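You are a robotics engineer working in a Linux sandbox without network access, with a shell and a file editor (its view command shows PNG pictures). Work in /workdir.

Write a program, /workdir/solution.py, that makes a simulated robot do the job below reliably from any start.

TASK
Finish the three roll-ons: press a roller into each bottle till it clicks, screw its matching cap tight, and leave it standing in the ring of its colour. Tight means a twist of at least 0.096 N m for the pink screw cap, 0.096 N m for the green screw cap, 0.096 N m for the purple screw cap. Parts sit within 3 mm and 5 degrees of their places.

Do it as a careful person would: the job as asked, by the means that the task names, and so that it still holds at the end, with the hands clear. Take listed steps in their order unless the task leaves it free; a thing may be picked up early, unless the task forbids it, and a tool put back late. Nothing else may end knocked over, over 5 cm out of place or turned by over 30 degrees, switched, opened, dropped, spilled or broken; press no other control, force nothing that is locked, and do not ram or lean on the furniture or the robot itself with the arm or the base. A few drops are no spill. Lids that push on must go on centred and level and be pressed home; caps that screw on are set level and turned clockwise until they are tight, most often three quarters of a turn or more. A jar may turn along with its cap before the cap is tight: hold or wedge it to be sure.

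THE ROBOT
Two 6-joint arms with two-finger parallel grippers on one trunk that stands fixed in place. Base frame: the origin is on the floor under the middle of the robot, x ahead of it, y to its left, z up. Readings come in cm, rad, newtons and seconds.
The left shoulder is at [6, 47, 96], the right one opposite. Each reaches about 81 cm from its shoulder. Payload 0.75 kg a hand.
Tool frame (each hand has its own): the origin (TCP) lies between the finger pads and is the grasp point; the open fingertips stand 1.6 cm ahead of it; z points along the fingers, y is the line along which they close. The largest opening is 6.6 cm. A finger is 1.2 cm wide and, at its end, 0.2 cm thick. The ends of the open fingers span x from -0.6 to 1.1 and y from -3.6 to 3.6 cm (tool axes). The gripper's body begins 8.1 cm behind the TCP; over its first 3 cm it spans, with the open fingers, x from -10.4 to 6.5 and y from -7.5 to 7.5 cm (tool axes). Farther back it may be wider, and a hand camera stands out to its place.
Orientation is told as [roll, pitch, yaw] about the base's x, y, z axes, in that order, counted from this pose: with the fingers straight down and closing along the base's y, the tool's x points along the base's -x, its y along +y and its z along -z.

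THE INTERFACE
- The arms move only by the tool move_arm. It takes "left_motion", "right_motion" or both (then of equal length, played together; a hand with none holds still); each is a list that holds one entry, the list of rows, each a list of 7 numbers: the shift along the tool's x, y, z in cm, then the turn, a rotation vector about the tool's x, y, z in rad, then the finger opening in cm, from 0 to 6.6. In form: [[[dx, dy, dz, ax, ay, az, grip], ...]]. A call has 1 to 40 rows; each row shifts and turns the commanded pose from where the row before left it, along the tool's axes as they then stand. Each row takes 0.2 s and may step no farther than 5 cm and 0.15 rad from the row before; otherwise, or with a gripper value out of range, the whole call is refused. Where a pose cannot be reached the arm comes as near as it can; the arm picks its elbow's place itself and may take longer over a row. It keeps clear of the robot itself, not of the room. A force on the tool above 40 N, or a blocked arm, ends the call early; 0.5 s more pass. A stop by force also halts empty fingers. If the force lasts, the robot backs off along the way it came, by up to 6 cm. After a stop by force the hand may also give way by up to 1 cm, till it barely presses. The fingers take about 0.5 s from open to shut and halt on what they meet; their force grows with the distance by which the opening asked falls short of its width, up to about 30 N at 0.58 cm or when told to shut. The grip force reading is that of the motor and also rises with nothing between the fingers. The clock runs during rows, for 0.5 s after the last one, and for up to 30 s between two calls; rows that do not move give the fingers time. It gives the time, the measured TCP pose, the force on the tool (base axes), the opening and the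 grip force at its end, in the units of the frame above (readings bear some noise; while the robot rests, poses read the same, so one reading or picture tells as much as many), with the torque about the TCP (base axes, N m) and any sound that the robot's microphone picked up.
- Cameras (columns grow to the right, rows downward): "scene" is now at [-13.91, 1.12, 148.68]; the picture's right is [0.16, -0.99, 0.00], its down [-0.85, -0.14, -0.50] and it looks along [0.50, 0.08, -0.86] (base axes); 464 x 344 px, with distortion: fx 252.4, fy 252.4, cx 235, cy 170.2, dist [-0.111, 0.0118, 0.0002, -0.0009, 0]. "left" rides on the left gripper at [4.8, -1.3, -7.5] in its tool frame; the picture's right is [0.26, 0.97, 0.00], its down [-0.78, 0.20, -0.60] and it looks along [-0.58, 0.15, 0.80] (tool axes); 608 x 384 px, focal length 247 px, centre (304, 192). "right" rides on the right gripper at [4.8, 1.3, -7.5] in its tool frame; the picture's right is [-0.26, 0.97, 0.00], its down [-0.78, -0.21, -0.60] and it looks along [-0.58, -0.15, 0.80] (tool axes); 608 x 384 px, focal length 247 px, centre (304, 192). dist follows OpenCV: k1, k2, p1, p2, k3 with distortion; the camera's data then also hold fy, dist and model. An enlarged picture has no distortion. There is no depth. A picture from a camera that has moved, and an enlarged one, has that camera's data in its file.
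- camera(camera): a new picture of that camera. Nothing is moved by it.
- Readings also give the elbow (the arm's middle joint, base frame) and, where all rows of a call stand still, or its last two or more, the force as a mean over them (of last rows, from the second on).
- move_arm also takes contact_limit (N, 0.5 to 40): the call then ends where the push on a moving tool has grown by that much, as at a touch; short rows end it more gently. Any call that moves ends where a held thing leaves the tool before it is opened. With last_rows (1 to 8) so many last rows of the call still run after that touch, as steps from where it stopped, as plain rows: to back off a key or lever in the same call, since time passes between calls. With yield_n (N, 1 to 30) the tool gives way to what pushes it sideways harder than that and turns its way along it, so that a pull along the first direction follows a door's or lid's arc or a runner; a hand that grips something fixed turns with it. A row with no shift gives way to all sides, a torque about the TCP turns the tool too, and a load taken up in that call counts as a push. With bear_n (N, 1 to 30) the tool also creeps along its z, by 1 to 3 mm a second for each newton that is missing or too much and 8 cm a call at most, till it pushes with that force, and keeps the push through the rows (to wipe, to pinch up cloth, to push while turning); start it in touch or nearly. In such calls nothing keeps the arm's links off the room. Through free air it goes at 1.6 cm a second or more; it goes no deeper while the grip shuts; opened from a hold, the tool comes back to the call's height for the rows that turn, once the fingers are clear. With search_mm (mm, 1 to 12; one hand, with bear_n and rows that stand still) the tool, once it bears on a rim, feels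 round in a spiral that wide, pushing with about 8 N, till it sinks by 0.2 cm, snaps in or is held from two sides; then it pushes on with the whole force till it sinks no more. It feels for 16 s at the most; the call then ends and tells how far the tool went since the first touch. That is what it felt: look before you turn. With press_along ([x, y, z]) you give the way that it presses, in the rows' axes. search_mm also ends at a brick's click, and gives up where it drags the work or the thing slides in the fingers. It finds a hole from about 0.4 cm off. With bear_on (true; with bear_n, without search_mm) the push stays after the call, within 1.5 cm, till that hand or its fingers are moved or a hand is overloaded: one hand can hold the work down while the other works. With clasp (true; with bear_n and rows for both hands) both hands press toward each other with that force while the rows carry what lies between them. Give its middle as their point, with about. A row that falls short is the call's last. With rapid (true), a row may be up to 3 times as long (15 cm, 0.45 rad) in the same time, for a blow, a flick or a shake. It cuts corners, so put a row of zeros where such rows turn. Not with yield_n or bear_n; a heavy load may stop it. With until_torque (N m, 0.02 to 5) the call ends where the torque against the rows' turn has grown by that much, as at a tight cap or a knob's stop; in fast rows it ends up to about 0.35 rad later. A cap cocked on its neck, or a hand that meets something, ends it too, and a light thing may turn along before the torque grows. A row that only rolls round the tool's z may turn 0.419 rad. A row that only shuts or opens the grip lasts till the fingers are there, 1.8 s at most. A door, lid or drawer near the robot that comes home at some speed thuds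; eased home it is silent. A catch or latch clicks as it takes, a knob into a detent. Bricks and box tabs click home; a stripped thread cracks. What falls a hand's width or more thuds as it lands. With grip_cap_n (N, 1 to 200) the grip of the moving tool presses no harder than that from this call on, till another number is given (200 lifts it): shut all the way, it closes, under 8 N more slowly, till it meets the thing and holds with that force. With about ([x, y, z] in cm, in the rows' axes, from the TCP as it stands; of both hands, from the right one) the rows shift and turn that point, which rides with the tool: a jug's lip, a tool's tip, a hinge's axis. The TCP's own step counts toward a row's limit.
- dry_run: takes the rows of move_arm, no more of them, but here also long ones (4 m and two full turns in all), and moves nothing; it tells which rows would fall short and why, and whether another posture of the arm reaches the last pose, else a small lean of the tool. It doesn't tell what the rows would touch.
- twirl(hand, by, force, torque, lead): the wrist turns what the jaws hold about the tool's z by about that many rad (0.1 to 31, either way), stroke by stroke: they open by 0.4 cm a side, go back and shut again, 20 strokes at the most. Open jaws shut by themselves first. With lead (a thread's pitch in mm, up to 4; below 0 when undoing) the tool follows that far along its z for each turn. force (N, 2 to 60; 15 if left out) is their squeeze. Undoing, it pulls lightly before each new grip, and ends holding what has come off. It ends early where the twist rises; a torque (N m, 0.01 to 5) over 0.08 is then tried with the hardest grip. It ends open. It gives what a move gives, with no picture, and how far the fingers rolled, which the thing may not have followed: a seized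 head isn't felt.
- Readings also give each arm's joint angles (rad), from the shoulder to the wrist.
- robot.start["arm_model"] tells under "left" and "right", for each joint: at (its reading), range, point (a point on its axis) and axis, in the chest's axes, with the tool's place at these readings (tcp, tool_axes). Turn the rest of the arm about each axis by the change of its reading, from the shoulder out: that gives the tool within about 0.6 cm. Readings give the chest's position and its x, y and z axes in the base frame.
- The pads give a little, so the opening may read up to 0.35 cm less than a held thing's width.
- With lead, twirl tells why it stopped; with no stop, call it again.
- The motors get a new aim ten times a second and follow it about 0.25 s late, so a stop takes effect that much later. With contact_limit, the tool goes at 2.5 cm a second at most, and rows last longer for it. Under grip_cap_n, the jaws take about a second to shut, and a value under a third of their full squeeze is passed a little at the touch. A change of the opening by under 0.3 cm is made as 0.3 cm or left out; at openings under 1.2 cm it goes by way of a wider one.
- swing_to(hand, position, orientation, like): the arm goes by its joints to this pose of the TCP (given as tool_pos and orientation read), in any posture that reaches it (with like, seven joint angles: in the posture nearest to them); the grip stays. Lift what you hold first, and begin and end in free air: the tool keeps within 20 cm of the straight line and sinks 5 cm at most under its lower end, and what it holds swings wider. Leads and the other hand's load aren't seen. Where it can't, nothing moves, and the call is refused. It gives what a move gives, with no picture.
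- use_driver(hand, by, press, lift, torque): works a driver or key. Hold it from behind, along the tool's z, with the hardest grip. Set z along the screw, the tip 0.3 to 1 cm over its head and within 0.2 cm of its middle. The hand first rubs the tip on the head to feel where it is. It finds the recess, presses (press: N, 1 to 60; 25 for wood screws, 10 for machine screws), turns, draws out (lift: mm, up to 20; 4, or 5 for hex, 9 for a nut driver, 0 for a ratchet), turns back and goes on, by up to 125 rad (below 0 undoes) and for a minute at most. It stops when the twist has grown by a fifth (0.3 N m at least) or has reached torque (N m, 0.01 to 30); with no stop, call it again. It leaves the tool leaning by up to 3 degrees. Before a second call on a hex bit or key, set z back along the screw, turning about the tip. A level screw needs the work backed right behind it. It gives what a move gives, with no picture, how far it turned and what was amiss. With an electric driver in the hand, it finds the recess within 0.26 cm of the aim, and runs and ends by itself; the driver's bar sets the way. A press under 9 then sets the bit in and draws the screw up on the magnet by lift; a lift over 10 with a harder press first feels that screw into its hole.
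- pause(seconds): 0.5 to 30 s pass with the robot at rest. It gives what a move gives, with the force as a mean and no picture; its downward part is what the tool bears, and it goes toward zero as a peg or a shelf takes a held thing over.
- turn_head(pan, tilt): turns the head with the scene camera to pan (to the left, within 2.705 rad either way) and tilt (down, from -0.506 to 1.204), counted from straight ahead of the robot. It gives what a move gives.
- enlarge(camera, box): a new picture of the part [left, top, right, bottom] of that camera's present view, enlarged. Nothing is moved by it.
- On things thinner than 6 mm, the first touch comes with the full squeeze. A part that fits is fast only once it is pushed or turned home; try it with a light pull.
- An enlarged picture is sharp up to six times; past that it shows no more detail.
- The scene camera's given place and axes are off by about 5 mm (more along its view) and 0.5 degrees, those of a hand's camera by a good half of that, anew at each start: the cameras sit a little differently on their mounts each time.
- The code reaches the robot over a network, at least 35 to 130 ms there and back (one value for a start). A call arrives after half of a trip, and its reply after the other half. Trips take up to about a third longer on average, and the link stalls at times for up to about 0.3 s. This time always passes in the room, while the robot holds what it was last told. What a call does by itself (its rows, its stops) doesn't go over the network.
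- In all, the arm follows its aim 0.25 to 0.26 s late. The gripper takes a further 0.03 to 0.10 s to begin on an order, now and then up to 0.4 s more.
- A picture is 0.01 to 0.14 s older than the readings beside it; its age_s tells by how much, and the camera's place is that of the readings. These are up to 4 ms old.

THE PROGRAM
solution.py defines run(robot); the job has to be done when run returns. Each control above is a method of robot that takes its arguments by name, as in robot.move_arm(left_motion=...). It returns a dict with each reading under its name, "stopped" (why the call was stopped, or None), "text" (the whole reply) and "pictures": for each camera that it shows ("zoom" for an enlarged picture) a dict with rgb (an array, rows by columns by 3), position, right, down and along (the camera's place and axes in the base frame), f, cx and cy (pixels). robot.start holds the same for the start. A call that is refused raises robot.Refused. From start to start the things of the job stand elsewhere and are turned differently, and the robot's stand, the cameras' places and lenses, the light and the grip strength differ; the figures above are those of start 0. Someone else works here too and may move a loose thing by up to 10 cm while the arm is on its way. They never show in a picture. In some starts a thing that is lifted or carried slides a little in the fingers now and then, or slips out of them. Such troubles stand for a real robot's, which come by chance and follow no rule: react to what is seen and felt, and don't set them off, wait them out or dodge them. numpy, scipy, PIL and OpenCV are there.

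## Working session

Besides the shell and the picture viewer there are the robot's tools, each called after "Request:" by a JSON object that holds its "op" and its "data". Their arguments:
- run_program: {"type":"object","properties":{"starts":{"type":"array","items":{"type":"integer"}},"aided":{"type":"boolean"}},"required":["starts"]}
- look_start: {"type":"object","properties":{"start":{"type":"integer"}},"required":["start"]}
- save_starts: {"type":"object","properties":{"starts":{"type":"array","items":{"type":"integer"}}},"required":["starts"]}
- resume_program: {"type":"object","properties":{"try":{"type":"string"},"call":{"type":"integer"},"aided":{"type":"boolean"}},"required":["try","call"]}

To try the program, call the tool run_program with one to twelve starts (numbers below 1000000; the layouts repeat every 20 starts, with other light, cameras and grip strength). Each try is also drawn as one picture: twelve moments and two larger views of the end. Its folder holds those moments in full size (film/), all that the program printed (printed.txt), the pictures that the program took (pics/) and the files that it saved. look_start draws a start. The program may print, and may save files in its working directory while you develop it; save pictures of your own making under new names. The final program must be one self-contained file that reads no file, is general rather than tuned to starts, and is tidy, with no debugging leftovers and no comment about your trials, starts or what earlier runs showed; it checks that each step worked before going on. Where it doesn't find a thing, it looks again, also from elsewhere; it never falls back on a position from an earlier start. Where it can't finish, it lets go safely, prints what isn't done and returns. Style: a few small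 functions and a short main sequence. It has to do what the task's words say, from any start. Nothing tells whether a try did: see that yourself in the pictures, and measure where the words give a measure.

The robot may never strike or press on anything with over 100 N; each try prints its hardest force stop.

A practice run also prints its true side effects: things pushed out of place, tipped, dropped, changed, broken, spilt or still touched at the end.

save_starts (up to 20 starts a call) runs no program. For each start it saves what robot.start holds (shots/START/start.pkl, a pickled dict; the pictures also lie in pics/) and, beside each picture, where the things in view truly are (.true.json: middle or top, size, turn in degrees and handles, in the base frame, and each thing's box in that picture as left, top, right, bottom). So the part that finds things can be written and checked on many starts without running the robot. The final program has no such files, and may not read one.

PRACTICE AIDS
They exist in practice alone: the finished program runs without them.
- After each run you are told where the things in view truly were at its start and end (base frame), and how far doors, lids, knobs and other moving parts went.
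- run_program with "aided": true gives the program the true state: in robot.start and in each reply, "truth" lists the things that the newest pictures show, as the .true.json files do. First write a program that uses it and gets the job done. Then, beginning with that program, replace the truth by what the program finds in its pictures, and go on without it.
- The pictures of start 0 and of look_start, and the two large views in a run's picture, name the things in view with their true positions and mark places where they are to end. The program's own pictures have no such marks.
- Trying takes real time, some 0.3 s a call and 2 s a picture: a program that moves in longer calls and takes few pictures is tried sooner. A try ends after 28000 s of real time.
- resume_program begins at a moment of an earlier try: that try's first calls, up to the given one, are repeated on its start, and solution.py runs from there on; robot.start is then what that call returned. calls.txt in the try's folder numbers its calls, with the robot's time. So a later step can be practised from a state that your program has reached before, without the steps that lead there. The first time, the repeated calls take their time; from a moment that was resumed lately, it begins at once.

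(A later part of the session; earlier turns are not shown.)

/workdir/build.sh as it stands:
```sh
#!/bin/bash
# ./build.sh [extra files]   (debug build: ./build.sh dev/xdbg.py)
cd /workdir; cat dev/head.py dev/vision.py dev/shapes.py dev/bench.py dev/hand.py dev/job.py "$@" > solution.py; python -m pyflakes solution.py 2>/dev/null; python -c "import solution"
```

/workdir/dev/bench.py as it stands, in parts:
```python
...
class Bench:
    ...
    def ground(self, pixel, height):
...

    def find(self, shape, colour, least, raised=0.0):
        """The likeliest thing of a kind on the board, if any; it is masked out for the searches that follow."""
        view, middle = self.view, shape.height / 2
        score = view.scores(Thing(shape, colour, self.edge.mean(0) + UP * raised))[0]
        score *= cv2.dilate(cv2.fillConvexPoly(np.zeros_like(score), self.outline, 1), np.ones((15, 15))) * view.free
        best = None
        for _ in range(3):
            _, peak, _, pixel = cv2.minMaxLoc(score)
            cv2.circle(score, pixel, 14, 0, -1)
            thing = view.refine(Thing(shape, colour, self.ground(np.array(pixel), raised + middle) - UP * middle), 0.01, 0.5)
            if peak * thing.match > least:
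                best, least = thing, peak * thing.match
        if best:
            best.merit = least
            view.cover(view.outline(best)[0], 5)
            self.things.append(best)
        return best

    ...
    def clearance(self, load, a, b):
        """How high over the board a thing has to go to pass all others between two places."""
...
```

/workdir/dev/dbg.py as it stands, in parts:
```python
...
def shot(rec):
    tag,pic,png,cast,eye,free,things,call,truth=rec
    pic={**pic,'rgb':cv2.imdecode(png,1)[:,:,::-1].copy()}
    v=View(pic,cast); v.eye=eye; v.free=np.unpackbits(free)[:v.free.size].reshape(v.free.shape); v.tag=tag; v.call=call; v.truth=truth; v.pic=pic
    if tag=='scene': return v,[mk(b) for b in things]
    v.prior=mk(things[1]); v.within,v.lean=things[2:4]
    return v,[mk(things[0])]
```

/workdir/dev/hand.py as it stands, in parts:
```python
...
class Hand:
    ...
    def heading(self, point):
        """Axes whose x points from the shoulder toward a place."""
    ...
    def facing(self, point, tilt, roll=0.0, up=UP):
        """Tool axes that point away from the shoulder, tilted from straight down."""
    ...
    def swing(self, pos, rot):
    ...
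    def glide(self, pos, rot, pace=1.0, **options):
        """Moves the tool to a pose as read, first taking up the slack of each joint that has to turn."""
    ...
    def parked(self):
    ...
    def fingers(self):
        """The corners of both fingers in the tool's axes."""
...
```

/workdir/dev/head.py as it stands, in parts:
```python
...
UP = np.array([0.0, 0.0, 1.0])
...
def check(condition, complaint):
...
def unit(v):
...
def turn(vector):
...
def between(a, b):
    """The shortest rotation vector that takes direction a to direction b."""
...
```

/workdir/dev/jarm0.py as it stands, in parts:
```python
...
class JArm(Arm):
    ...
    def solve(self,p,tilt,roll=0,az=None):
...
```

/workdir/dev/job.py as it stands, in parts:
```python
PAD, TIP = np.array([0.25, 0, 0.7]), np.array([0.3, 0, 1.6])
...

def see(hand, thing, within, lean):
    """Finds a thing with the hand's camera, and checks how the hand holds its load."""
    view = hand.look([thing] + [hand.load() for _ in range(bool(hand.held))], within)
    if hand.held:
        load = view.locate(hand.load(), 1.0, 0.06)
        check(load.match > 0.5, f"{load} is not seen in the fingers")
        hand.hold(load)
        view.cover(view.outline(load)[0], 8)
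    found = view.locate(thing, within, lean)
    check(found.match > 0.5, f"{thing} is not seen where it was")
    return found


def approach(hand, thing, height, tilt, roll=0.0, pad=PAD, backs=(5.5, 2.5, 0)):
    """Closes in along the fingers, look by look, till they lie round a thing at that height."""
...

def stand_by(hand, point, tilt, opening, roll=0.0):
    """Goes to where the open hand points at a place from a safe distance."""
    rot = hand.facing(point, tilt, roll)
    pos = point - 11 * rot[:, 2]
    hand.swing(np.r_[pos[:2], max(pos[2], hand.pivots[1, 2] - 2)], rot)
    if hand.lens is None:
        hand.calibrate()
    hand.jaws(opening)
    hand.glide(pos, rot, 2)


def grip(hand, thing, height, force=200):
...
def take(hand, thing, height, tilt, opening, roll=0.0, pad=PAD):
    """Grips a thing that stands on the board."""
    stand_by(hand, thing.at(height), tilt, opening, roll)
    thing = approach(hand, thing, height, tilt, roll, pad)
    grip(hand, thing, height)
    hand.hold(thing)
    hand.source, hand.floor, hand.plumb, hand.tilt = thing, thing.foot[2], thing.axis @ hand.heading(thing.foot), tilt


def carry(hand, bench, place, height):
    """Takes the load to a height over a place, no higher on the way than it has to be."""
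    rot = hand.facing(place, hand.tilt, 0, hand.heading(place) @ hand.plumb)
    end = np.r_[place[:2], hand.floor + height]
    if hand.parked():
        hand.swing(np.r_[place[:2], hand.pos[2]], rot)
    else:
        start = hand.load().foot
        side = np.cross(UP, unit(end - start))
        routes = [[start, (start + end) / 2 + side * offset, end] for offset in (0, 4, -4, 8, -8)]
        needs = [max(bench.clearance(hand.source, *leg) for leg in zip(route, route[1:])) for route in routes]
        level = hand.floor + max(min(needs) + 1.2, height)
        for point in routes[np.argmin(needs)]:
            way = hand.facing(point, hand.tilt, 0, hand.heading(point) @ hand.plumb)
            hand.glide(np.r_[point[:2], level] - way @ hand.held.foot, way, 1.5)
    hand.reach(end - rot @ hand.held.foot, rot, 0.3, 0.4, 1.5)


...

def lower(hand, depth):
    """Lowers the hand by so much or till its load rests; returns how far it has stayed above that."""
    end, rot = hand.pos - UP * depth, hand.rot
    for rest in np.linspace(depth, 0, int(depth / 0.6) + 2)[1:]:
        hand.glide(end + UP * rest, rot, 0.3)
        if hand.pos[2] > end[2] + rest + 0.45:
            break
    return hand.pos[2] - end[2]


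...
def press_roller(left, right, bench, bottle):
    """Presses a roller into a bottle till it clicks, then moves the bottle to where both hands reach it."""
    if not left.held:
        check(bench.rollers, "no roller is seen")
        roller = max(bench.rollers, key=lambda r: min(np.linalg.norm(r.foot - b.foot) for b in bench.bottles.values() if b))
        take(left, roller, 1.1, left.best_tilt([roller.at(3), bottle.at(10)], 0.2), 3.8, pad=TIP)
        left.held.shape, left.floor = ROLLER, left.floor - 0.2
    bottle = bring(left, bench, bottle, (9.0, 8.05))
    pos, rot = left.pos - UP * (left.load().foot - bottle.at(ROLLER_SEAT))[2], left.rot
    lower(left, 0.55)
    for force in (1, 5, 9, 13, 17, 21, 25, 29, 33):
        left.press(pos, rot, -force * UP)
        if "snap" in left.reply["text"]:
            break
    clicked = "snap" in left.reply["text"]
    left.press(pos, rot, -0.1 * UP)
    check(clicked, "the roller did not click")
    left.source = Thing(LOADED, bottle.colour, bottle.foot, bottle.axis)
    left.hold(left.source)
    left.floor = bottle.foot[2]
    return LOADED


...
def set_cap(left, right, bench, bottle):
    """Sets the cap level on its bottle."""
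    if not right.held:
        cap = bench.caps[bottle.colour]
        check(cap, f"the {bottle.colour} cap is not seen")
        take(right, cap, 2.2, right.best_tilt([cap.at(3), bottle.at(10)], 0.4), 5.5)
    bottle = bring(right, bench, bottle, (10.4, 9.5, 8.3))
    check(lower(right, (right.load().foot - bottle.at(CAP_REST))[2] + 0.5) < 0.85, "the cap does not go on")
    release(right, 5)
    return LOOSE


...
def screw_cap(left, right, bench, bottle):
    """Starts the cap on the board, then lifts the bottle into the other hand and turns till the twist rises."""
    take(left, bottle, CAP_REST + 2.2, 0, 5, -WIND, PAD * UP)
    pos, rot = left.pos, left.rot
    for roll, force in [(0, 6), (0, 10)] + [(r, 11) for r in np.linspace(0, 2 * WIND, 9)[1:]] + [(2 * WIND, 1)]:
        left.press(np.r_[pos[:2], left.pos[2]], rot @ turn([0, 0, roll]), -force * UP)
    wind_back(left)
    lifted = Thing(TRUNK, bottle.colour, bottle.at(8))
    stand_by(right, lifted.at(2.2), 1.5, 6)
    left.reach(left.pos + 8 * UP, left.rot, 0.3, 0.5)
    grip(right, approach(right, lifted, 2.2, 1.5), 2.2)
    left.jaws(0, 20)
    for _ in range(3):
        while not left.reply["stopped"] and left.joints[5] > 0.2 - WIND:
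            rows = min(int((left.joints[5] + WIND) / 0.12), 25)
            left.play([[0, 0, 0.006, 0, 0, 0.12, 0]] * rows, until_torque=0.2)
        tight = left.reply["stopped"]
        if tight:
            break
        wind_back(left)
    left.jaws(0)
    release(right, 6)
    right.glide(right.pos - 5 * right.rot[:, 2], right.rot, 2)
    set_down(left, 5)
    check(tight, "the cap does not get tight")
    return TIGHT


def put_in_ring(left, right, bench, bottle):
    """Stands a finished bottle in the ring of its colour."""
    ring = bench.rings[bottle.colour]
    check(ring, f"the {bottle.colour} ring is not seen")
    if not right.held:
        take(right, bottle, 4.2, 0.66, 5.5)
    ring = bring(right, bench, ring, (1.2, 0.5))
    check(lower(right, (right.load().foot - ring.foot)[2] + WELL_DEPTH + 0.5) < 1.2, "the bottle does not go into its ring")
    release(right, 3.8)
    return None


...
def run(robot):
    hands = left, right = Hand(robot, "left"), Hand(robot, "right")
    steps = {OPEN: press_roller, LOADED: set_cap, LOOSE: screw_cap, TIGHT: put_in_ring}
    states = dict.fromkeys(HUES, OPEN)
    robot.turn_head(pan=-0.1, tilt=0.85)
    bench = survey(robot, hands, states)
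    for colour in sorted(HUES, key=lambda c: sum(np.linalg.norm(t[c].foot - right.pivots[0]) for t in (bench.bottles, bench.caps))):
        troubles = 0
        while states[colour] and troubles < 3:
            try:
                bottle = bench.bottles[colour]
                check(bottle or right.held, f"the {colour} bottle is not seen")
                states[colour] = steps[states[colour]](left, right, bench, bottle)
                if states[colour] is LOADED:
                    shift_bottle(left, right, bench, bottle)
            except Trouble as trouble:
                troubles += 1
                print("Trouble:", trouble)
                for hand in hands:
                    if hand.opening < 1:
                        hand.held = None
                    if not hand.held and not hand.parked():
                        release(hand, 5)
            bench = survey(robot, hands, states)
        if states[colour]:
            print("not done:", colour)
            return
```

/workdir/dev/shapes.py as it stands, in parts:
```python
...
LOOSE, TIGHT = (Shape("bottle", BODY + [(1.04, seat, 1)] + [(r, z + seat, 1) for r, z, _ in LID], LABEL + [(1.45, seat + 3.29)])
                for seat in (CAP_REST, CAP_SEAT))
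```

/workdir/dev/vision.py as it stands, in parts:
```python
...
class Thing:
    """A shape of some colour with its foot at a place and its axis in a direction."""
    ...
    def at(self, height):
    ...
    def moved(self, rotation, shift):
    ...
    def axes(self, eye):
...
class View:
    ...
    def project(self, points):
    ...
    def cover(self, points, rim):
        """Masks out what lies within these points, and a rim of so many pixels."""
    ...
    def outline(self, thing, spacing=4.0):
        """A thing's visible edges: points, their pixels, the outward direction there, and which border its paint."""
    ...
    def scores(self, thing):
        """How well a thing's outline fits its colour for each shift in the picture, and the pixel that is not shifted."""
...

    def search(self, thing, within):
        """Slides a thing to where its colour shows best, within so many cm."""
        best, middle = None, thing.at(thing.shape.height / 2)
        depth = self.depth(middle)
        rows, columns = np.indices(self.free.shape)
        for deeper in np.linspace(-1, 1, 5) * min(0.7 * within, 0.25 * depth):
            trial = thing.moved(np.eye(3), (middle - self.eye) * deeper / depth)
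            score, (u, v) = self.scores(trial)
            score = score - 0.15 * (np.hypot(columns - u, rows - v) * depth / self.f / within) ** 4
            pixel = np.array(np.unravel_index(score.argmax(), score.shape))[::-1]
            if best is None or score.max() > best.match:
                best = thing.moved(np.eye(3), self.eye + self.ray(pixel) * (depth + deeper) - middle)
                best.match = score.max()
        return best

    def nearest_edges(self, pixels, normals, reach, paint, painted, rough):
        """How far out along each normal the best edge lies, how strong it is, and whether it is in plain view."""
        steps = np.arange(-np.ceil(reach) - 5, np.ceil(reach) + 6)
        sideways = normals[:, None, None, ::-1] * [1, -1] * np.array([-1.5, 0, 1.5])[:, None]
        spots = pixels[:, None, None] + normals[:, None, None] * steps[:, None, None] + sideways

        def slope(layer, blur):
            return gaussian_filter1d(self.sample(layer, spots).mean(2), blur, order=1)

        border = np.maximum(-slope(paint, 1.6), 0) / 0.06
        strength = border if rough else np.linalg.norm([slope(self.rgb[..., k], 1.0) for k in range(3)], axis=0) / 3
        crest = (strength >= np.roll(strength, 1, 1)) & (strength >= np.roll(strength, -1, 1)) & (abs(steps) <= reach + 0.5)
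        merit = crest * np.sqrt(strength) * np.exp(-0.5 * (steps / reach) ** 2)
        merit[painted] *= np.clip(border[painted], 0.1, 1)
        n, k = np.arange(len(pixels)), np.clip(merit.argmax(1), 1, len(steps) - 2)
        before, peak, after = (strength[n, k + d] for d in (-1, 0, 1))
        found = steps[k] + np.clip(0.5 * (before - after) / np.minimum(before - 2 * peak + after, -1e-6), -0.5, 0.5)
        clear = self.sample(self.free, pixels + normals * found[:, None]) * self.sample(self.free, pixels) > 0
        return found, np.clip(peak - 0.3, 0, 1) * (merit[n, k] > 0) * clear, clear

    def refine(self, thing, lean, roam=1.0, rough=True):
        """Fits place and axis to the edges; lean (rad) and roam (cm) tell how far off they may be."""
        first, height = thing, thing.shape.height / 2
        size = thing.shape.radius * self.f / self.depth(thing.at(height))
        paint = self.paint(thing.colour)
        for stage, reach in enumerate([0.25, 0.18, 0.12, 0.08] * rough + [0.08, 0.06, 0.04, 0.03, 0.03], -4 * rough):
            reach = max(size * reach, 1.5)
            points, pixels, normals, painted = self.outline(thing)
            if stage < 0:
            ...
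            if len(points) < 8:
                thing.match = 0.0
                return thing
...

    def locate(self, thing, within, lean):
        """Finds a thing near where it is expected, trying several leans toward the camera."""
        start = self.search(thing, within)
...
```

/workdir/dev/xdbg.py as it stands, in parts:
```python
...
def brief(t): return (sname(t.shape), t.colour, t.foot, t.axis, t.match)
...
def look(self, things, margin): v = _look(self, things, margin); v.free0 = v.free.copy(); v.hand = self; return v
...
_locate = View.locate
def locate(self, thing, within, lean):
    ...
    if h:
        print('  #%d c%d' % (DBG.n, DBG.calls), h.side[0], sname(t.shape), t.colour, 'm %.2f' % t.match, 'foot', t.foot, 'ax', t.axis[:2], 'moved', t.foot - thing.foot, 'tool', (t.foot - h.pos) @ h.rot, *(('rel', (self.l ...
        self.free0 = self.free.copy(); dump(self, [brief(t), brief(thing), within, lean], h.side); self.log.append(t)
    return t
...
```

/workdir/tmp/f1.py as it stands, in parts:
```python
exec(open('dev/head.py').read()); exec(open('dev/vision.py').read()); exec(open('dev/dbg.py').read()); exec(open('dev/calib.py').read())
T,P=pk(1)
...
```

View /workdir/tmp/a.png

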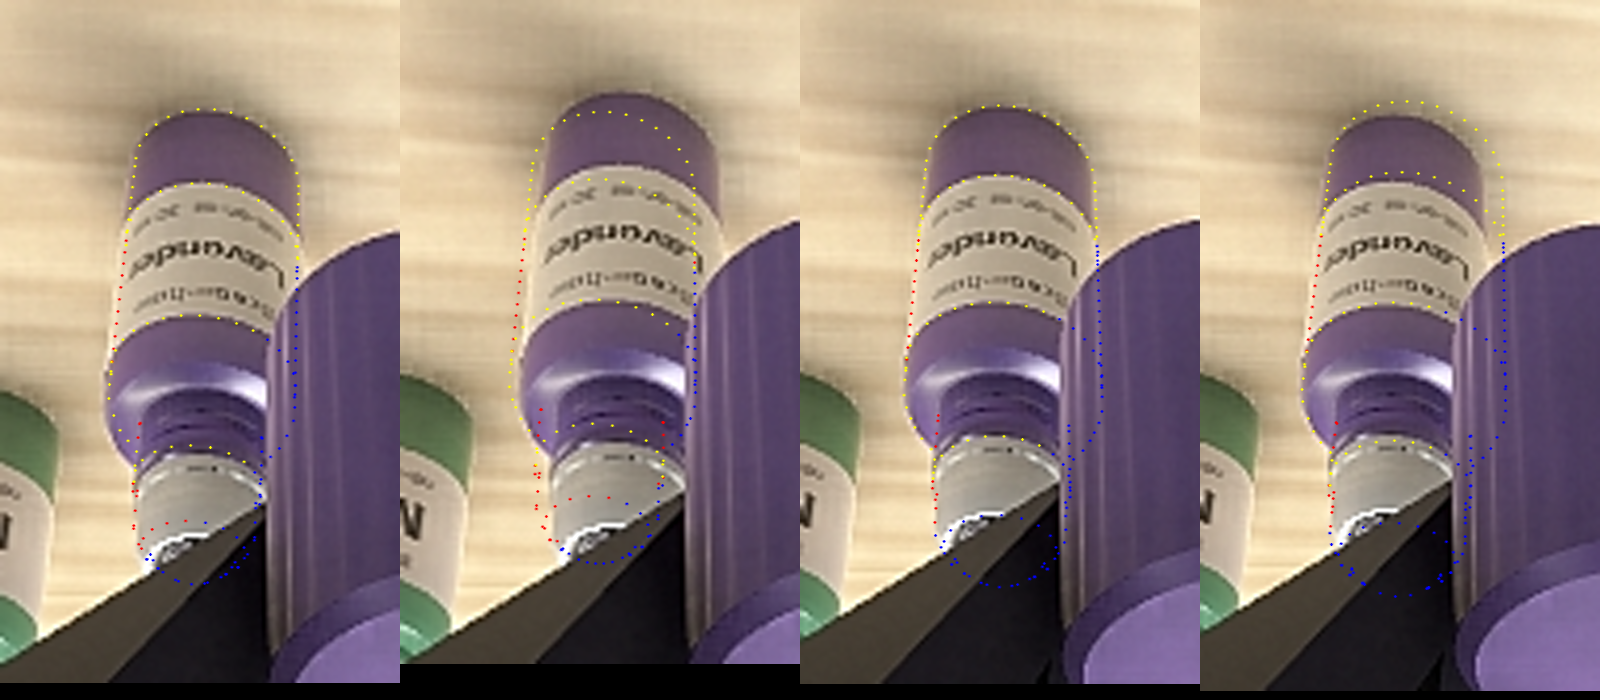

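```bash
cd /workdir && python - <<'EOF'
s=open('dev/vision.py').read()
a,b=s.index('    def search('),s.index('    def nearest_edges(')
s=s[:a]+'''    def search(self, thing, within):
        """The ray along which a thing's colour shows best, within so many cm of its place."""
        middle = thing.at(thing.shape.height / 2)
        depth, (rows, columns), peaks = self.depth(middle), np.indices(self.free.shape), []
        for deeper in np.array([-1, 0, 1]) * min(0.5 * within / depth, 0.12):
            score, (u, v) = self.scores(thing.moved(np.eye(3), (middle - self.eye) * deeper))
            peaks.append(cv2.minMaxLoc(score - 0.15 * (np.hypot(columns - u, rows - v) * depth / self.f / within) ** 4)[1::2])
        return self.ray(np.array(max(peaks)[1]))

'''+s[b:]
a=s.index('    def refine(')
s=s[:a]+'''    def refine(self, thing, expected, doubt, rough=True):
        """Fits place and axis to the edges; doubt tells how far x, y, z and the two leans may be from the expected."""
        height = thing.shape.height / 2
        size = thing.shape.radius * self.f / self.depth(thing.at(height))
        paint = self.paint(thing.colour)
        for stage, reach in enumerate([0.25, 0.18, 0.12, 0.08] * rough + [0.08, 0.06, 0.04, 0.03, 0.03], -4 * rough):
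            reach = max(size * reach, 1.5)
            points, pixels, normals, painted = self.outline(thing)
            if stage < 0:
                points, pixels, normals, painted = points[painted], pixels[painted], normals[painted], painted[painted]
            found, weight, clear = self.nearest_edges(pixels, normals, reach, paint, painted, stage < 0)
            middle, across = thing.at(height), thing.axes(self.eye)[:2]
            ways = [*np.eye(3), *(np.cross(a, points - middle) for a in across)]
            slope = np.array([((self.project(points + 1e-3 * w) - pixels) * normals).sum(1) / 1e-3 for w in ways]).T
            hold = np.array(doubt) ** -2.0 * (0.05 * size ** 2 if stage < 0 else 4)
            back = np.r_[expected.at(height) - middle, across @ between(thing.axis, expected.axis)]
            step = np.zeros(5)
            for spread in np.geomspace(reach, max(reach / 4, 0.6), 6):
                w = weight / (1 + ((found - slope @ step) / spread) ** 2) ** 2
                step = np.linalg.solve(slope.T * w @ slope + np.diag(hold), slope.T * w @ found + hold * back)
            axis = turn(step[3:] @ across) @ thing.axis
            thing = Thing(thing.shape, thing.colour, middle + step[:3] - height * axis, axis)
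        close = abs(found - slope @ step) < max(1.0, 0.015 * size)
        thing.match = (close * (weight > 0.2)).sum() / max(clear.sum(), 0.35 * len(clear), 1)
        return thing

    def locate(self, thing, within, rise, lean):
        """Finds a thing that may be off by within across, by rise in height and by lean (rad), from several starts."""
        ray, middle = self.search(thing, within), thing.at(thing.shape.height / 2)
        doubt = np.array([within, within, rise, lean, lean])
        spread = np.linalg.norm(ray / doubt[:3]) ** -1
        depth = ray / doubt[:3] ** 2 @ (middle - self.eye) * spread ** 2
        starts = [thing.moved(np.eye(3), self.eye + ray * (depth + k * spread) - middle) for k in (0, -0.8, 0.8)]
        across, top = thing.axes(self.eye)[:2], starts[0].at(0.8 * thing.shape.height)
        for angle in np.arange(6 * (lean > 0.04)) * np.pi / 3:
            leaning = turn(0.9 * lean * np.array([np.sin(angle), np.cos(angle)]) @ across)
            starts.append(starts[0].moved(leaning, top - leaning @ top))
        best = max((self.refine(start, thing, doubt) for start in starts), key=lambda t: t.match)
        return self.refine(best, thing, doubt, rough=False)
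'''
open('dev/vision.py','w').write(s)
s=open('dev/bench.py').read()
s=s.replace('''            thing = view.refine(Thing(shape, colour, self.ground(np.array(pixel), raised + middle) - UP * middle), 0.01, 0.5)
''','''            thing = Thing(shape, colour, self.ground(np.array(pixel), raised + middle) - UP * middle)
            thing = view.refine(thing, thing, [0.5, 0.5, 0.3, 0.01, 0.01])
''')
open('dev/bench.py','w').write(s)

s=open('dev/job.py').read()
a,b=s.index('def see('),s.index('def stand_by(')
s=s[:a]+'''def see(hand, thing, within, rise, lean):
    """Finds a thing with the hand's camera, and checks how the hand holds its load."""
    view = hand.look([thing] + ([hand.load()] if hand.held else []), within)
    if hand.held:
        load = view.locate(hand.load(), 0.8, 0.8, 0.06)
        check(load.match > 0.5, f"{load} is not seen in the fingers")
        hand.hold(load)
        view.cover(view.outline(load)[0], 8)
    found = view.locate(thing, within, rise, lean)
    if within > 2:
        return see(hand, Thing(thing.shape, thing.colour, found.at(2) - 2 * thing.axis, thing.axis), 1.0, rise, lean)
    check(found.match > 0.5, f"{thing} is not seen where it was")
    return found


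def close_in(hand, thing, stops, rise, point=None, lean=0.1):
    """Brings the load's foot, or a point between the fingers, in line with a thing, with a look before each stop.

    A stop is a height on the thing's axis and a distance back from there along the fingers."""
    within, upright = 4.0, UP @ hand.rot
    for height, back in stops:
        thing = see(hand, thing, within, rise, lean)
        point, upright = (hand.held.foot, hand.held.axis) if hand.held else (point, upright)
        rot = turn(between(hand.rot @ upright, thing.axis)) @ hand.rot
        way = thing.at(height) - rot @ (point + [0, 0, back]) - hand.pos
        drift = turn(between(thing.axis, UP)) @ way - way
        hand.reach(hand.pos + way + drift, rot, 0.06 + back / 20, 0.2 + back / 10)
        thing, within, rise, lean = thing.moved(np.eye(3), drift), 1.2, 0.4, 0.035
    return thing


'''+s[b:]
s=s.replace('''    thing = approach(hand, thing, height, tilt, roll, pad)
''','''    thing = close_in(hand, thing, [(height, back) for back in (5.5, 2.5, 0)], 1.5, pad)
''')
a,b=s.index('def carry('),s.index('def lower(')
s=s[:a]+'''def carry(hand, bench, place, height, back=0.0):
    """Takes the load to a height over a place, or back from there along the fingers, no higher than it has to go."""
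    def pose(foot):
        rot = hand.facing(foot, hand.tilt, 0, hand.heading(foot) @ hand.plumb)
        return foot - rot @ hand.held.foot, rot

    end = np.r_[place[:2], hand.floor + height] - back * pose(place)[1][:, 2]
    if hand.parked():
        hand.swing(*pose(np.r_[end[:2], hand.floor + 16]))
    else:
        start = hand.load().foot
        side = np.cross(UP, unit(end - start))
        routes = [[start, (start + end) / 2 + side * offset, end] for offset in (0, 4, -4, 8, -8)]
        needs = [max(bench.clearance(hand.source, *leg) for leg in zip(route, route[1:])) for route in routes]
        for point in routes[np.argmin(needs)]:
            hand.glide(*pose(np.r_[point[:2], max(hand.floor + min(needs) + 1.2, end[2])]), 1.5)
    hand.reach(*pose(end), 0.3, 0.4, 1.5)


def bring(hand, bench, target, stops, back):
    """Takes the load to a target and closes in on it."""
    carry(hand, bench, target.foot, target.foot[2] - bench.level + stops[0][0], back)
    target = Thing(target.shape, target.colour, target.foot + UP * (hand.floor - bench.level), hand.heading(target.foot) @ hand.plumb)
    return close_in(hand, target, stops, 0.6, lean=0.05)


'''+s[b:]
s=s.replace("bring(left, bench, bottle, (9.0, 8.05))","bring(left, bench, bottle, [(9.0, 0), (8.1, 0), (8.0, 0)], 1.5)")
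s=s.replace("bring(right, bench, bottle, (10.4, 9.5, 8.3))","bring(right, bench, bottle, [(10.5, 0), (9.6, 0), (8.3, 0), (8.0, 0)], 2.5)")
s=s.replace("bring(right, bench, ring, (1.2, 0.5))","bring(right, bench, ring, [(1.2, 3), (1.2, 0), (0.5, 0), (0.4, 0)], 6)")
s=s.replace("grip(right, approach(right, lifted, 2.2, 1.5), 2.2)","grip(right, close_in(right, lifted, [(2.2, back) for back in (6, 3, 0)], 1.5, PAD), 2.2)")
s=s.replace("check(bottle or right.held,","check(bottle or right.held and states[colour] is TIGHT,")
open('dev/job.py','w').write(s)
s=open('dev/xdbg.py').read()
s=s.replace("def locate(self, thing, within, lean):\n    t = _locate(self, thing, within, lean)","def locate(self, thing, within, rise, lean):\n    t = _locate(self, thing, within, rise, lean)").replace("brief(thing), within, lean]","brief(thing), within, rise, lean]")
open('dev/xdbg.py','w').write(s)
s=open('dev/dbg.py').read()
s=s.replace("v.within,v.lean=things[2:4]","v.args=things[2:]")
open('dev/dbg.py','w').write(s)
EOF
./build.sh dev/xdbg.py
```

```text
(no output)
```

Request:
{"op": "run_program", "data": {"starts": [0], "aided": true}}

```text
start 0: the program ran to its end; ended at 272 s after 177 calls; force stops 0; side effects: none; picture: runs/022_start0/film.png
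truly, at the start (base frame, cm): counter stand middle [56.5, -4.4, 76.2], turned -47.0 degrees; rose bottle middle [40.4, 16.8, 78.7], turned -47.0 degrees; mint bottle middle [48.2, 8.3, 78.7], turned -47.0 degrees; lavender bottle middle [39.5, 8.2, 78.7], turned -47.0 degrees; roller middle [30.0, 5.2, 76.4], turned -47.0 degrees; pink screw cap middle [64.0, -28.1, 76.6], turned -47.0 degrees; roller middle [33.7, 1.1, 76.4], turned -47.0 degrees; green screw cap middle [73.4, -22.8, 76.6], turned -47.0 degrees; roller middle [37.5, -2.9, 76.4], turned -47.0 degrees; purple screw cap middle [64.0, -19.2, 76.6], turned -47.0 degrees; roll-on kit board middle [53.9, -6.8, 74.9], turned -47.0 degrees
truly, at the end (base frame, cm): counter stand middle [56.5, -4.3, 76.2], turned -47.0 degrees; rose bottle middle [40.4, 16.9, 78.7], turned -47.0 degrees; mint bottle middle [48.2, 8.4, 78.7], turned -48.0 degrees; lavender bottle middle [44.7, 10.6, 76.5], turned -63.0 degrees; roller middle [30.0, 5.3, 76.4], turned -47.0 degrees; pink screw cap middle [64.0, -28.0, 76.6], turned -47.0 degrees; roller middle [33.7, 1.3, 76.4], turned -47.0 degrees; green screw cap middle [73.4, -22.8, 76.6], turned -47.0 degrees; roller middle [48.6, 12.6, 76.5], turned -63.0 degrees; purple screw cap middle [48.5, 12.6, 76.5], turned 117.0 degrees
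] ax [0.02 0.  ] moved [-0.2  -0.49  0.29] tool [1.91 0.05 6.32]
  #36 c146 r TRUNK purple m 0.77 foot [39.71  8.72 82.34] ax [0.02 0.01] moved [ 0.06 -0.08  0.14] tool [1.81 0.09 3.81]
    grip r t 229.9 pos [39.5   8.13 85.09] q [ 1.64 -0.85  0.03] lead [  0 -45 -12   3 -11  -2] F [-2.0, -2.6, -1.1] Tz -0.05 op 3.08 
    ! 154 move_arm t 238.9 stopped in row 7 (left hand): the torque grew by the amount asked; the commanded pose is now the measured one
    release r t 243.8 pos [36.67  2.66 84.92] q [ 1.91 -1.02  0.03] lead [  3 -65   0   7  -6  -1] F [4.1, 5.6, -5.6] Tz -0.04 op 5.96 
    lower 6.09 l t 256.4 pos [39.99  7.96 90.21] q [ 1.23  1.26 -0.82] lead [  0 -30   1  -4   0 -13] F [5.4, -8.7, -1.1] Tz -0.01 op 2.72 
    release l t 259.9 pos [39.49  7.87 97.18] q [ 1.12  1.42 -0.82] lead [  0 -22 -16   4   9 -17] F [1.1, -0.3, -3.4] Tz -0.01 op 5.04 
  #37 c171 survey level 74.6 OPEgr[47.7  8.5] 0.40 OPEpi[39.9 16.9] 0.28 CAPpu[42.   9.6] 0.42 CAPgr[ 73.  -22.7] 0.63 CAPpi[ 63.5 -27.9] 0.71 RINpu[59.6 -8.2] 0.25 RINgr[56.  -4.3] 0.37 RINpi[52.4 -0.4] 0.35 CUPwh[32.9  1.3] 0.29 CUPwh[29.3  5.3] 0.25
        true lavender bottle [44.7, 10.6, 76.5] yaw -63.0 tilt 90
        true purple screw cap [48.5, 12.6, 76.5] yaw 117.0 tilt 90
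Trouble: the purple bottle is not seen
  #38 c173 survey level 74.5 OPEgr[47.7  8.5] 0.35 OPEpi[39.9 16.9] 0.26 CAPgr[ 72.9 -22.7] 0.67 CAPpi[ 63.5 -28. ] 0.77 RINpu[59.7 -8.2] 0.39 RINgr[56.1 -4.3] 0.46 RINpi[52.4 -0.3] 0.36 CUPwh[33.   1.3] 0.28 CUPwh[29.2  5.3] 0.26
        true lavender bottle [44.7, 10.6, 76.5] yaw -63.0 tilt 90
        true purple screw cap [48.5, 12.6, 76.5] yaw 117.0 tilt 90
Trouble: the purple bottle is not seen
  #39 c175 survey level 74.5 OPEgr[47.7  8.5] 0.36 OPEpi[39.9 16.9] 0.25 CAPgr[ 72.9 -22.7] 0.69 CAPpi[ 63.5 -28. ] 0.78 RINpu[59.7 -8.2] 0.42 RINgr[56.1 -4.3] 0.44 RINpi[52.4 -0.4] 0.38 CUPwh[29.3  5.3] 0.26 CUPwh[33.   1.3] 0.26
        true lavender bottle [44.7, 10.6, 76.5] yaw -63.0 tilt 90
        true purple screw cap [48.5, 12.6, 76.5] yaw 117.0 tilt 90
Trouble: the purple bottle is not seen
  #40 c177 survey level 74.5 OPEgr[47.7  8.5] 0.41 OPEpi[39.9 16.9] 0.28 CAPgr[ 73.1 -22.7] 0.61 CAPpi[ 63.5 -27.9] 0.70 RINpu[59.6 -8.2] 0.18 RINgr[56.  -4.3] 0.27 RINpi[52.5 -0.4] 0.32 CUPwh[32.9  1.3] 0.30 CUPwh[29.3  5.3] 0.27
        true lavender bottle [44.7, 10.6, 76.5] yaw -63.0 tilt 90
        true purple screw cap [48.5, 12.6, 76.5] yaw 117.0 tilt 90
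not done: purple
cpu 25 calls 177
```

```bash
cd /workdir && cut -c1-175 runs/022_start0/printed.txt | head -130
```

```text
  #0 c5 survey level 74.6 OPEpu[39.   8.2] 0.37 OPEgr[47.7  8.4] 0.40 OPEpi[39.9 16.8] 0.29 CAPpu[ 63.7 -19.2] 0.70 CAPgr[ 73.1 -22.7] 0.63 CAPpi[ 63.6 -28. ] 0.74 RINpu[59.7 
== press_roller call 5 cpu 2 the purple bottle
  #1 c11 l CUPPED white m 0.80 foot [37.87 -3.24 74.77] ax [-0.06 -0.  ] moved [ 1.04 -0.37 -0.03] tool [-0.87  0.66 12.1 ]
  #2 c12 l CUPPED white m 0.88 foot [37.9  -3.27 74.66] ax [-0.05 -0.01] moved [ 0.15 -0.03 -0.11] tool [-0.94  0.67 12.14]
  #3 c14 l CUPPED white m 0.89 foot [37.64 -3.44 74.77] ax [-0.05 -0.  ] moved [-0.08 -0.13  0.16] tool [ 0.64 -0.18  8.02]
  #4 c16 l CUPPED white m 0.84 foot [37.51 -3.49 74.82] ax [-0.05 -0.  ] moved [ 0.   -0.04  0.06] tool [ 0.58 -0.07  5.17]
    grip l t 31.3 pos [37.2  -3.35 77.5 ] q [1.05 0.96 0.05] lead [ -3 -47   1   0  -7  -1] F [-0.8, -0.3, 0.2] Tz 0.02 op 1.92 
    carry l t 38.7 pos [38.48  8.54 87.87] q [1.55 0.9  0.05] lead [-3 -1 -2 -2 -5  4] F [0.6, -0.3, 1.8] Tz 0.01 op 1.92 
  #5 c30 l ROLLER white m 0.68 foot [38.74  8.43 85.23] ax [-0.07 -0.01] moved [0.01 0.06 0.07] tool [0.35 0.02 2.61]
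  #6 c30 l OPEN purple m 0.82 foot [39.83  7.94 74.68] ax [-0.03 -0.01] moved [ 0.85 -0.29  0.05] tool [ 1.69  0.1  13.14] rel [-0.77  0.63 10.57]
  #7 c31 l ROLLER white m 0.79 foot [38.72  8.47 85.2 ] ax [-0.06 -0.02] moved [-0.    0.02  0.01] tool [0.36 0.03 2.6 ]
  #8 c31 l OPEN purple m 0.78 foot [39.82  7.97 74.74] ax [-0.03 -0.01] moved [-0.05  0.03  0.06] tool [ 1.67  0.11 13.04] rel [-0.75  0.65 10.48]
  #9 c34 l ROLLER white m 0.76 foot [39.43  7.76 83.67] ax [-0.02 -0.02] moved [ 0.01 -0.   -0.02] tool [0.36 0.03 2.62]
  #10 c34 l OPEN purple m 0.77 foot [39.75  8.01 74.7 ] ax [-0.03 -0.02] moved [-0.01  0.07 -0.02] tool [ 2.2   0.32 11.4 ] rel [-0.03 -0.08  8.98]
  #11 c37 l ROLLER white m 0.73 foot [39.52  7.78 82.78] ax [-0.03 -0.02] moved [ 0.01 -0.   -0.02] tool [0.36 0.03 2.64]
  #12 c37 l OPEN purple m 0.76 foot [39.7   7.96 74.69] ax [-0.03 -0.02] moved [-0.03 -0.04 -0.01] tool [ 2.13  0.11 10.53] rel [ 0.1  -0.02  8.1 ]
    lower 0.15 l t 60.6 pos [39.14  7.82 84.81] q [1.53 0.85 0.03] lead [-2 -2  1  3 -8 -6] F [1.0, -0.2, 2.0] Tz 0.01 op 1.92 
    press 1 l t 61.8 pos [39.2   7.83 84.41] q [1.53 0.84 0.03] lead [-4 -1 -4  4 -2 -5] F [-0.8, 0.1, 3.2] Tz 0.01 op 1.92 
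    press 5 l t 63.0 pos [39.26  7.87 84.38] q [1.53 0.84 0.02] lead [-2  4  1 -1  4  0] F [-0.3, 0.0, 6.4] Tz -0.03 op 1.92 
    press 9 l t 64.2 pos [39.22  7.97 84.36] q [1.53 0.84 0.02] lead [ 0 10  7 -4  4  4] F [-1.5, 1.7, 11.8] Tz -0.01 op 1.92 
    press 13 l t 65.4 pos [39.22  7.98 84.35] q [1.53 0.84 0.03] lead [ 0 16 11  0  6  2] F [0.5, -0.1, 14.0] Tz 0.02 op 1.92 
    press 17 l t 66.6 pos [39.19  7.97 84.33] q [1.53 0.84 0.02] lead [ 1 22 16 -2  8  4] F [3.5, -3.7, 17.5] Tz 0.03 op 1.92 
    ! 51 move_arm t 67.8 heard: snap
    press 21 l t 67.8 pos [39.14  8.01 84.22] q [1.54 0.83 0.03] lead [ 1 30 14  0 17  3] F [6.2, -6.0, 22.5] Tz 0.01 op 1.92 heard: snap
    press 0 l t 70.6 pos [39.1   8.02 84.24] q [1.54 0.84 0.03] lead [ 0 -4 -8 -2 -3  2] F [-2.4, 3.5, 1.8] Tz 0.01 op 1.92 
== shift_bottle call 52 cpu 8 the purple bottle
    release l t 74.2 pos [38.3   8.82 90.31] q [1.53 0.97 0.03] lead [  2 -44 -12   0   3   1] F [0.9, -1.5, -3.7] Tz -0.04 op 4.52 
  #13 c58 survey level 74.5 LOApu[38.9  8.3] 0.38 OPEgr[47.8  8.5] 0.36 OPEpi[39.9 16.9] 0.29 CAPpu[ 63.6 -19.1] 0.66 CAPgr[ 73.1 -22.7] 0.61 CAPpi[ 63.6 -27.9] 0.76 RINpu[59.
== set_cap call 58 cpu 10 the purple bottle
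  #14 c64 r CAP purple m 0.98 foot [ 63.65 -19.43  74.84] ax [0.02 0.01] moved [ 0.06 -0.32  0.33] tool [ 0.61 -0.34 12.53]
  #15 c65 r CAP purple m 0.95 foot [ 63.65 -19.43  74.87] ax [0.02 0.01] moved [-0.05 -0.02  0.03] tool [ 0.58 -0.34 12.48]
  #16 c67 r CAP purple m 0.98 foot [ 63.75 -19.36  74.86] ax [0.02 0.01] moved [ 0.02  0.04 -0.08] tool [1.1  0.02 8.24]
  #17 c69 r CAP purple m 0.97 foot [ 63.81 -19.33  74.86] ax [0.02 0.01] moved [-0.01  0.   -0.02] tool [ 1.27 -0.06  5.29]
    grip r t 103.3 pos [ 63.99 -19.17  77.71] q [ 0.87  0.87 -0.  ] lead [  0 -12  -8   2  -2  -3] F [-2.8, -2.1, 1.5] Tz 0.01 op 2.72 
    carry r t 114.9 pos [38.47  7.75 90.57] q [ 0.79  1.13 -0.  ] lead [  1 -10 -12  -1   1  -1] F [-3.9, -7.3, 0.0] Tz -0.03 op 2.72 
  #18 c83 r CAP purple m 1.00 foot [38.45  7.68 87.74] ax [0.01 0.02] moved [-0.01  0.11 -0.02] tool [1.1  0.   2.62]
  #19 c83 r LOADED purple m 0.85 foot [39.36  7.68 74.79] ax [0.03 0.03] moved [ 0.42 -0.66 -0.15] tool [ 5.38 -0.82 14.84] rel [-1.25 -0.4  12.91]
  #20 c84 r CAP purple m 1.00 foot [38.45  7.69 87.74] ax [0.01 0.01] moved [-0.01 -0.01  0.  ] tool [1.1  0.01 2.62]
  #21 c84 r LOADED purple m 0.84 foot [39.38  7.69 74.82] ax [0.02 0.03] moved [-0.01 -0.01  0.03] tool [ 5.37 -0.84 14.82] rel [-1.19 -0.35 12.9 ]
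  #22 c86 r CAP purple m 1.00 foot [39.57  7.99 85.35] ax [0.02 0.02] moved [-0.  0.  0.] tool [1.1  0.01 2.61]
  #23 c86 r LOADED purple m 0.86 foot [39.36  7.74 74.84] ax [0.02 0.03] moved [-0.07 -0.02 -0.01] tool [ 5.09 -0.03 12.34] rel [-0.03 -0.04 10.51]
  #24 c88 r CAP purple m 1.00 foot [39.66  8.   84.4 ] ax [0.02 0.03] moved [ 0.  0. -0.] tool [1.1  0.01 2.61]
  #25 c88 r LOADED purple m 0.83 foot [39.39  7.76 74.85] ax [0.02 0.03] moved [ 0.01 -0.01  0.  ] tool [ 4.72  0.09 11.47] rel [ 0.07 -0.    9.57]
  #26 c90 r CAP purple m 0.97 foot [39.59  7.98 83.09] ax [0.02 0.03] moved [ 0.02  0.01 -0.01] tool [ 1.09 -0.    2.63]
  #27 c90 r LOADED purple m 0.78 foot [39.48  7.85 74.8 ] ax [0.01 0.02] moved [ 0.07  0.06 -0.04] tool [ 4.11  0.03 10.35] rel [ 0.05 -0.03  8.29]
    lower 0.50 r t 132.7 pos [39.75  8.32 84.64] q [ 0.81  1.   -0.01] lead [ -2  -8  18   6 -14  -5] F [2.9, 3.8, 10.9] Tz 0.0 op 2.72 
    release r t 137.6 pos [38.5   6.22 90.6 ] q [ 0.95  1.03 -0.02] lead [ -1 -51   1   3   5  -2] F [6.9, 10.4, -0.3] Tz 0.0 op 5.04 
  #28 c101 survey level 74.6 LOOpu[39.2  8.6] 0.49 OPEgr[47.7  8.5] 0.28 OPEpi[39.9 16.9] 0.29 CAPgr[ 73.  -22.7] 0.64 CAPpi[ 63.6 -27.9] 0.71 RINpu[59.6 -8.2] 0.25 RINgr[56.1
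        true lavender bottle [39.6, 8.6, 78.7] yaw -48.0 tilt 0
        true purple screw cap [39.6, 8.6, 83.5] yaw -14.0 tilt 0
== screw_cap call 101 cpu 16 the purple bottle
  #29 c105 l LOOSE purple m 0.72 foot [40.79  9.12 74.68] ax [-0.05 -0.05] moved [1.6  0.49 0.18] tool [ 0.39 -1.66 19.76]
  #30 c106 l LOOSE purple m 0.75 foot [40.69  9.45 74.65] ax [-0.04 -0.08] moved [-0.    0.42 -0.02] tool [ 0.02 -1.71 19.81]
  #31 c108 l LOOSE purple m 0.61 foot [40.61  8.97 74.73] ax [-0.05 -0.06] moved [ 0.11 -0.11  0.05] tool [-0.15 -0.06 15.37]
  #32 c110 l LOOSE purple m 0.85 foot [40.42  8.57 74.72] ax [-0.06 -0.03] moved [-0.03 -0.21  0.01] tool [ 0.46 -0.01 12.13]
    grip l t 165.7 pos [39.71  8.09 84.56] q [1.29 1.16 2.94] lead [ -2 -11  -2   1  -1  -2] F [-2.1, 3.8, 2.5] Tz 0.0 op 2.72 
    press 6 l t 167.1 pos [39.71  8.09 84.55] q [1.29 1.16 2.95] lead [-2  2  1  2 -2  0] F [-2.9, 3.9, 6.1] Tz -0.02 op 2.76 
    press 10 l t 168.3 pos [39.72  8.07 84.53] q [1.3  1.15 2.94] lead [-1 10  1  2  4  2] F [0.6, -1.1, 14.9] Tz 0.06 op 2.76 
    press 11 l t 170.5 pos [39.65  8.09 84.48] q [1.3  1.16 2.23] lead [ 0 12  0 -2  4 -5] F [0.0, 0.8, 10.3] Tz 0.02 op 2.76 
    press 11 l t 172.7 pos [39.64  8.05 84.44] q [1.29 1.16 1.51] lead [ -2  11   3   1   1 -13] F [-0.2, 0.2, 14.3] Tz 0.08 op 2.72 
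    press 11 l t 174.9 pos [39.64  8.06 84.4 ] q [1.29 1.16 0.78] lead [-3 11  3 -1  0 -9] F [-2.0, 0.3, 13.8] Tz 0.08 op 2.72 
    press 11 l t 177.1 pos [39.67  8.08 84.37] q [1.29 1.16 0.06] lead [-4 11  3  1 -1 -7] F [0.0, -0.2, 14.1] Tz 0.08 op 2.72 
    press 11 l t 179.3 pos [39.72  8.11 84.32] q [ 1.29  1.16 -0.67] lead [-2 11  2 -1  1 -9] F [1.1, -3.2, 15.1] Tz 0.1 op 2.72 
    press 11 l t 181.6 pos [39.77  8.14 84.29] q [ 1.29  1.15 -1.39] lead [ -1  12   2   0   1 -12] F [1.4, -0.2, 13.0] Tz 0.07 op 2.72 
    press 11 l t 183.8 pos [39.81  8.07 84.25] q [ 1.29  1.15 -2.11] lead [ -1  11   3   1   3 -13] F [-0.8, 0.4, 13.7] Tz 0.1 op 2.72 
    press 11 l t 186.0 pos [39.76  8.05 84.23] q [ 1.29  1.15 -2.85] lead [ 0 10  5 -1  2 -3] F [1.3, -2.0, 13.0] Tz 0.02 op 2.72 
    press 1 l t 187.8 pos [39.76  8.05 84.23] q [ 1.29  1.15 -2.85] lead [ 0 -8  0 -7  0 -4] F [-2.0, 2.2, 4.9] Tz 0.0 op 2.72 
    grip l t 206.6 pos [39.74  7.95 84.29] q [1.29 1.15 2.91] lead [ 2 -8 -6  4 -1  1] F [-4.1, 5.4, 0.3] Tz -0.06 op 2.72 
    wind_back l t 206.6 pos [39.74  7.95 84.29] q [1.29 1.15 2.91] lead [ 2 -8 -6  4 -1  1] F [-4.1, 5.4, 0.3] Tz -0.06 op 2.72 
  #33 c141 r TRUNK purple m 0.81 foot [39.69  9.06 81.95] ax [ 0.01 -0.02] moved [ 0.5   0.43 -0.55] tool [ 2.73 -0.38 11.67]
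  #34 c142 r TRUNK purple m 0.69 foot [39.88  9.34 82.09] ax [-0.   -0.05] moved [0.17 0.33 0.14] tool [ 2.58 -0.39 11.99]
  #35 c144 r TRUNK purple m 0.79 foot [39.67  8.8  82.16] ax [0.02 0.  ] moved [-0.2  -0.49  0.29] tool [1.91 0.05 6.32]
  #36 c146 r TRUNK purple m 0.77 foot [39.71  8.72 82.34] ax [0.02 0.01] moved [ 0.06 -0.08  0.14] tool [1.81 0.09 3.81]
    grip r t 229.9 pos [39.5   8.13 85.09] q [ 1.64 -0.85  0.03] lead [  0 -45 -12   3 -11  -2] F [-2.0, -2.6, -1.1] Tz -0.05 op 3.08 
    ! 154 move_arm t 238.9 stopped in row 7 (left hand): the torque grew by the amount asked; the commanded pose is now the measured one
    release r t 243.8 pos [36.67  2.66 84.92] q [ 1.91 -1.02  0.03] lead [  3 -65   0   7  -6  -1] F [4.1, 5.6, -5.6] Tz -0.04 op 5.96 
    lower 6.09 l t 256.4 pos [39.99  7.96 90.21] q [ 1.23  1.26 -0.82] lead [  0 -30   1  -4   0 -13] F [5.4, -8.7, -1.1] Tz -0.01 op 2.72 
    release l t 259.9 pos [39.49  7.87 97.18] q [ 1.12  1.42 -0.82] lead [  0 -22 -16   4   9 -17] F [1.1, -0.3, -3.4] Tz -0.01 op 5.04 
  #37 c171 survey level 74.6 OPEgr[47.7  8.5] 0.40 OPEpi[39.9 16.9] 0.28 CAPpu[42.   9.6] 0.42 CAPgr[ 73.  -22.7] 0.63 CAPpi[ 63.5 -27.9] 0.71 RINpu[59.6 -8.2] 0.25 RINgr[56. 
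        true lavender bottle [44.7, 10.6, 76.5] yaw -63.0 tilt 90
        true purple screw cap [48.5, 12.6, 76.5] yaw 117.0 tilt 90
Trouble: the purple bottle is not seen
  #38 c173 survey level 74.5 OPEgr[47.7  8.5] 0.35 OPEpi[39.9 16.9] 0.26 CAPgr[ 72.9 -22.7] 0.67 CAPpi[ 63.5 -28. ] 0.77 RINpu[59.7 -8.2] 0.39 RINgr[56.1 -4.3] 0.46 RINpi[52.4
        true lavender bottle [44.7, 10.6, 76.5] yaw -63.0 tilt 90
        true purple screw cap [48.5, 12.6, 76.5] yaw 117.0 tilt 90
Trouble: the purple bottle is not seen
  #39 c175 survey level 74.5 OPEgr[47.7  8.5] 0.36 OPEpi[39.9 16.9] 0.25 CAPgr[ 72.9 -22.7] 0.69 CAPpi[ 63.5 -28. ] 0.78 RINpu[59.7 -8.2] 0.42 RINgr[56.1 -4.3] 0.44 RINpi[52.4
        true lavender bottle [44.7, 10.6, 76.5] yaw -63.0 tilt 90
        true purple screw cap [48.5, 12.6, 76.5] yaw 117.0 tilt 90
Trouble: the purple bottle is not seen
  #40 c177 survey level 74.5 OPEgr[47.7  8.5] 0.41 OPEpi[39.9 16.9] 0.28 CAPgr[ 73.1 -22.7] 0.61 CAPpi[ 63.5 -27.9] 0.70 RINpu[59.6 -8.2] 0.18 RINgr[56.  -4.3] 0.27 RINpi[52.5
        true lavender bottle [44.7, 10.6, 76.5] yaw -63.0 tilt 90
        true purple screw cap [48.5, 12.6, 76.5] yaw 117.0 tilt 90
not done: purple
cpu 25 calls 177
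```

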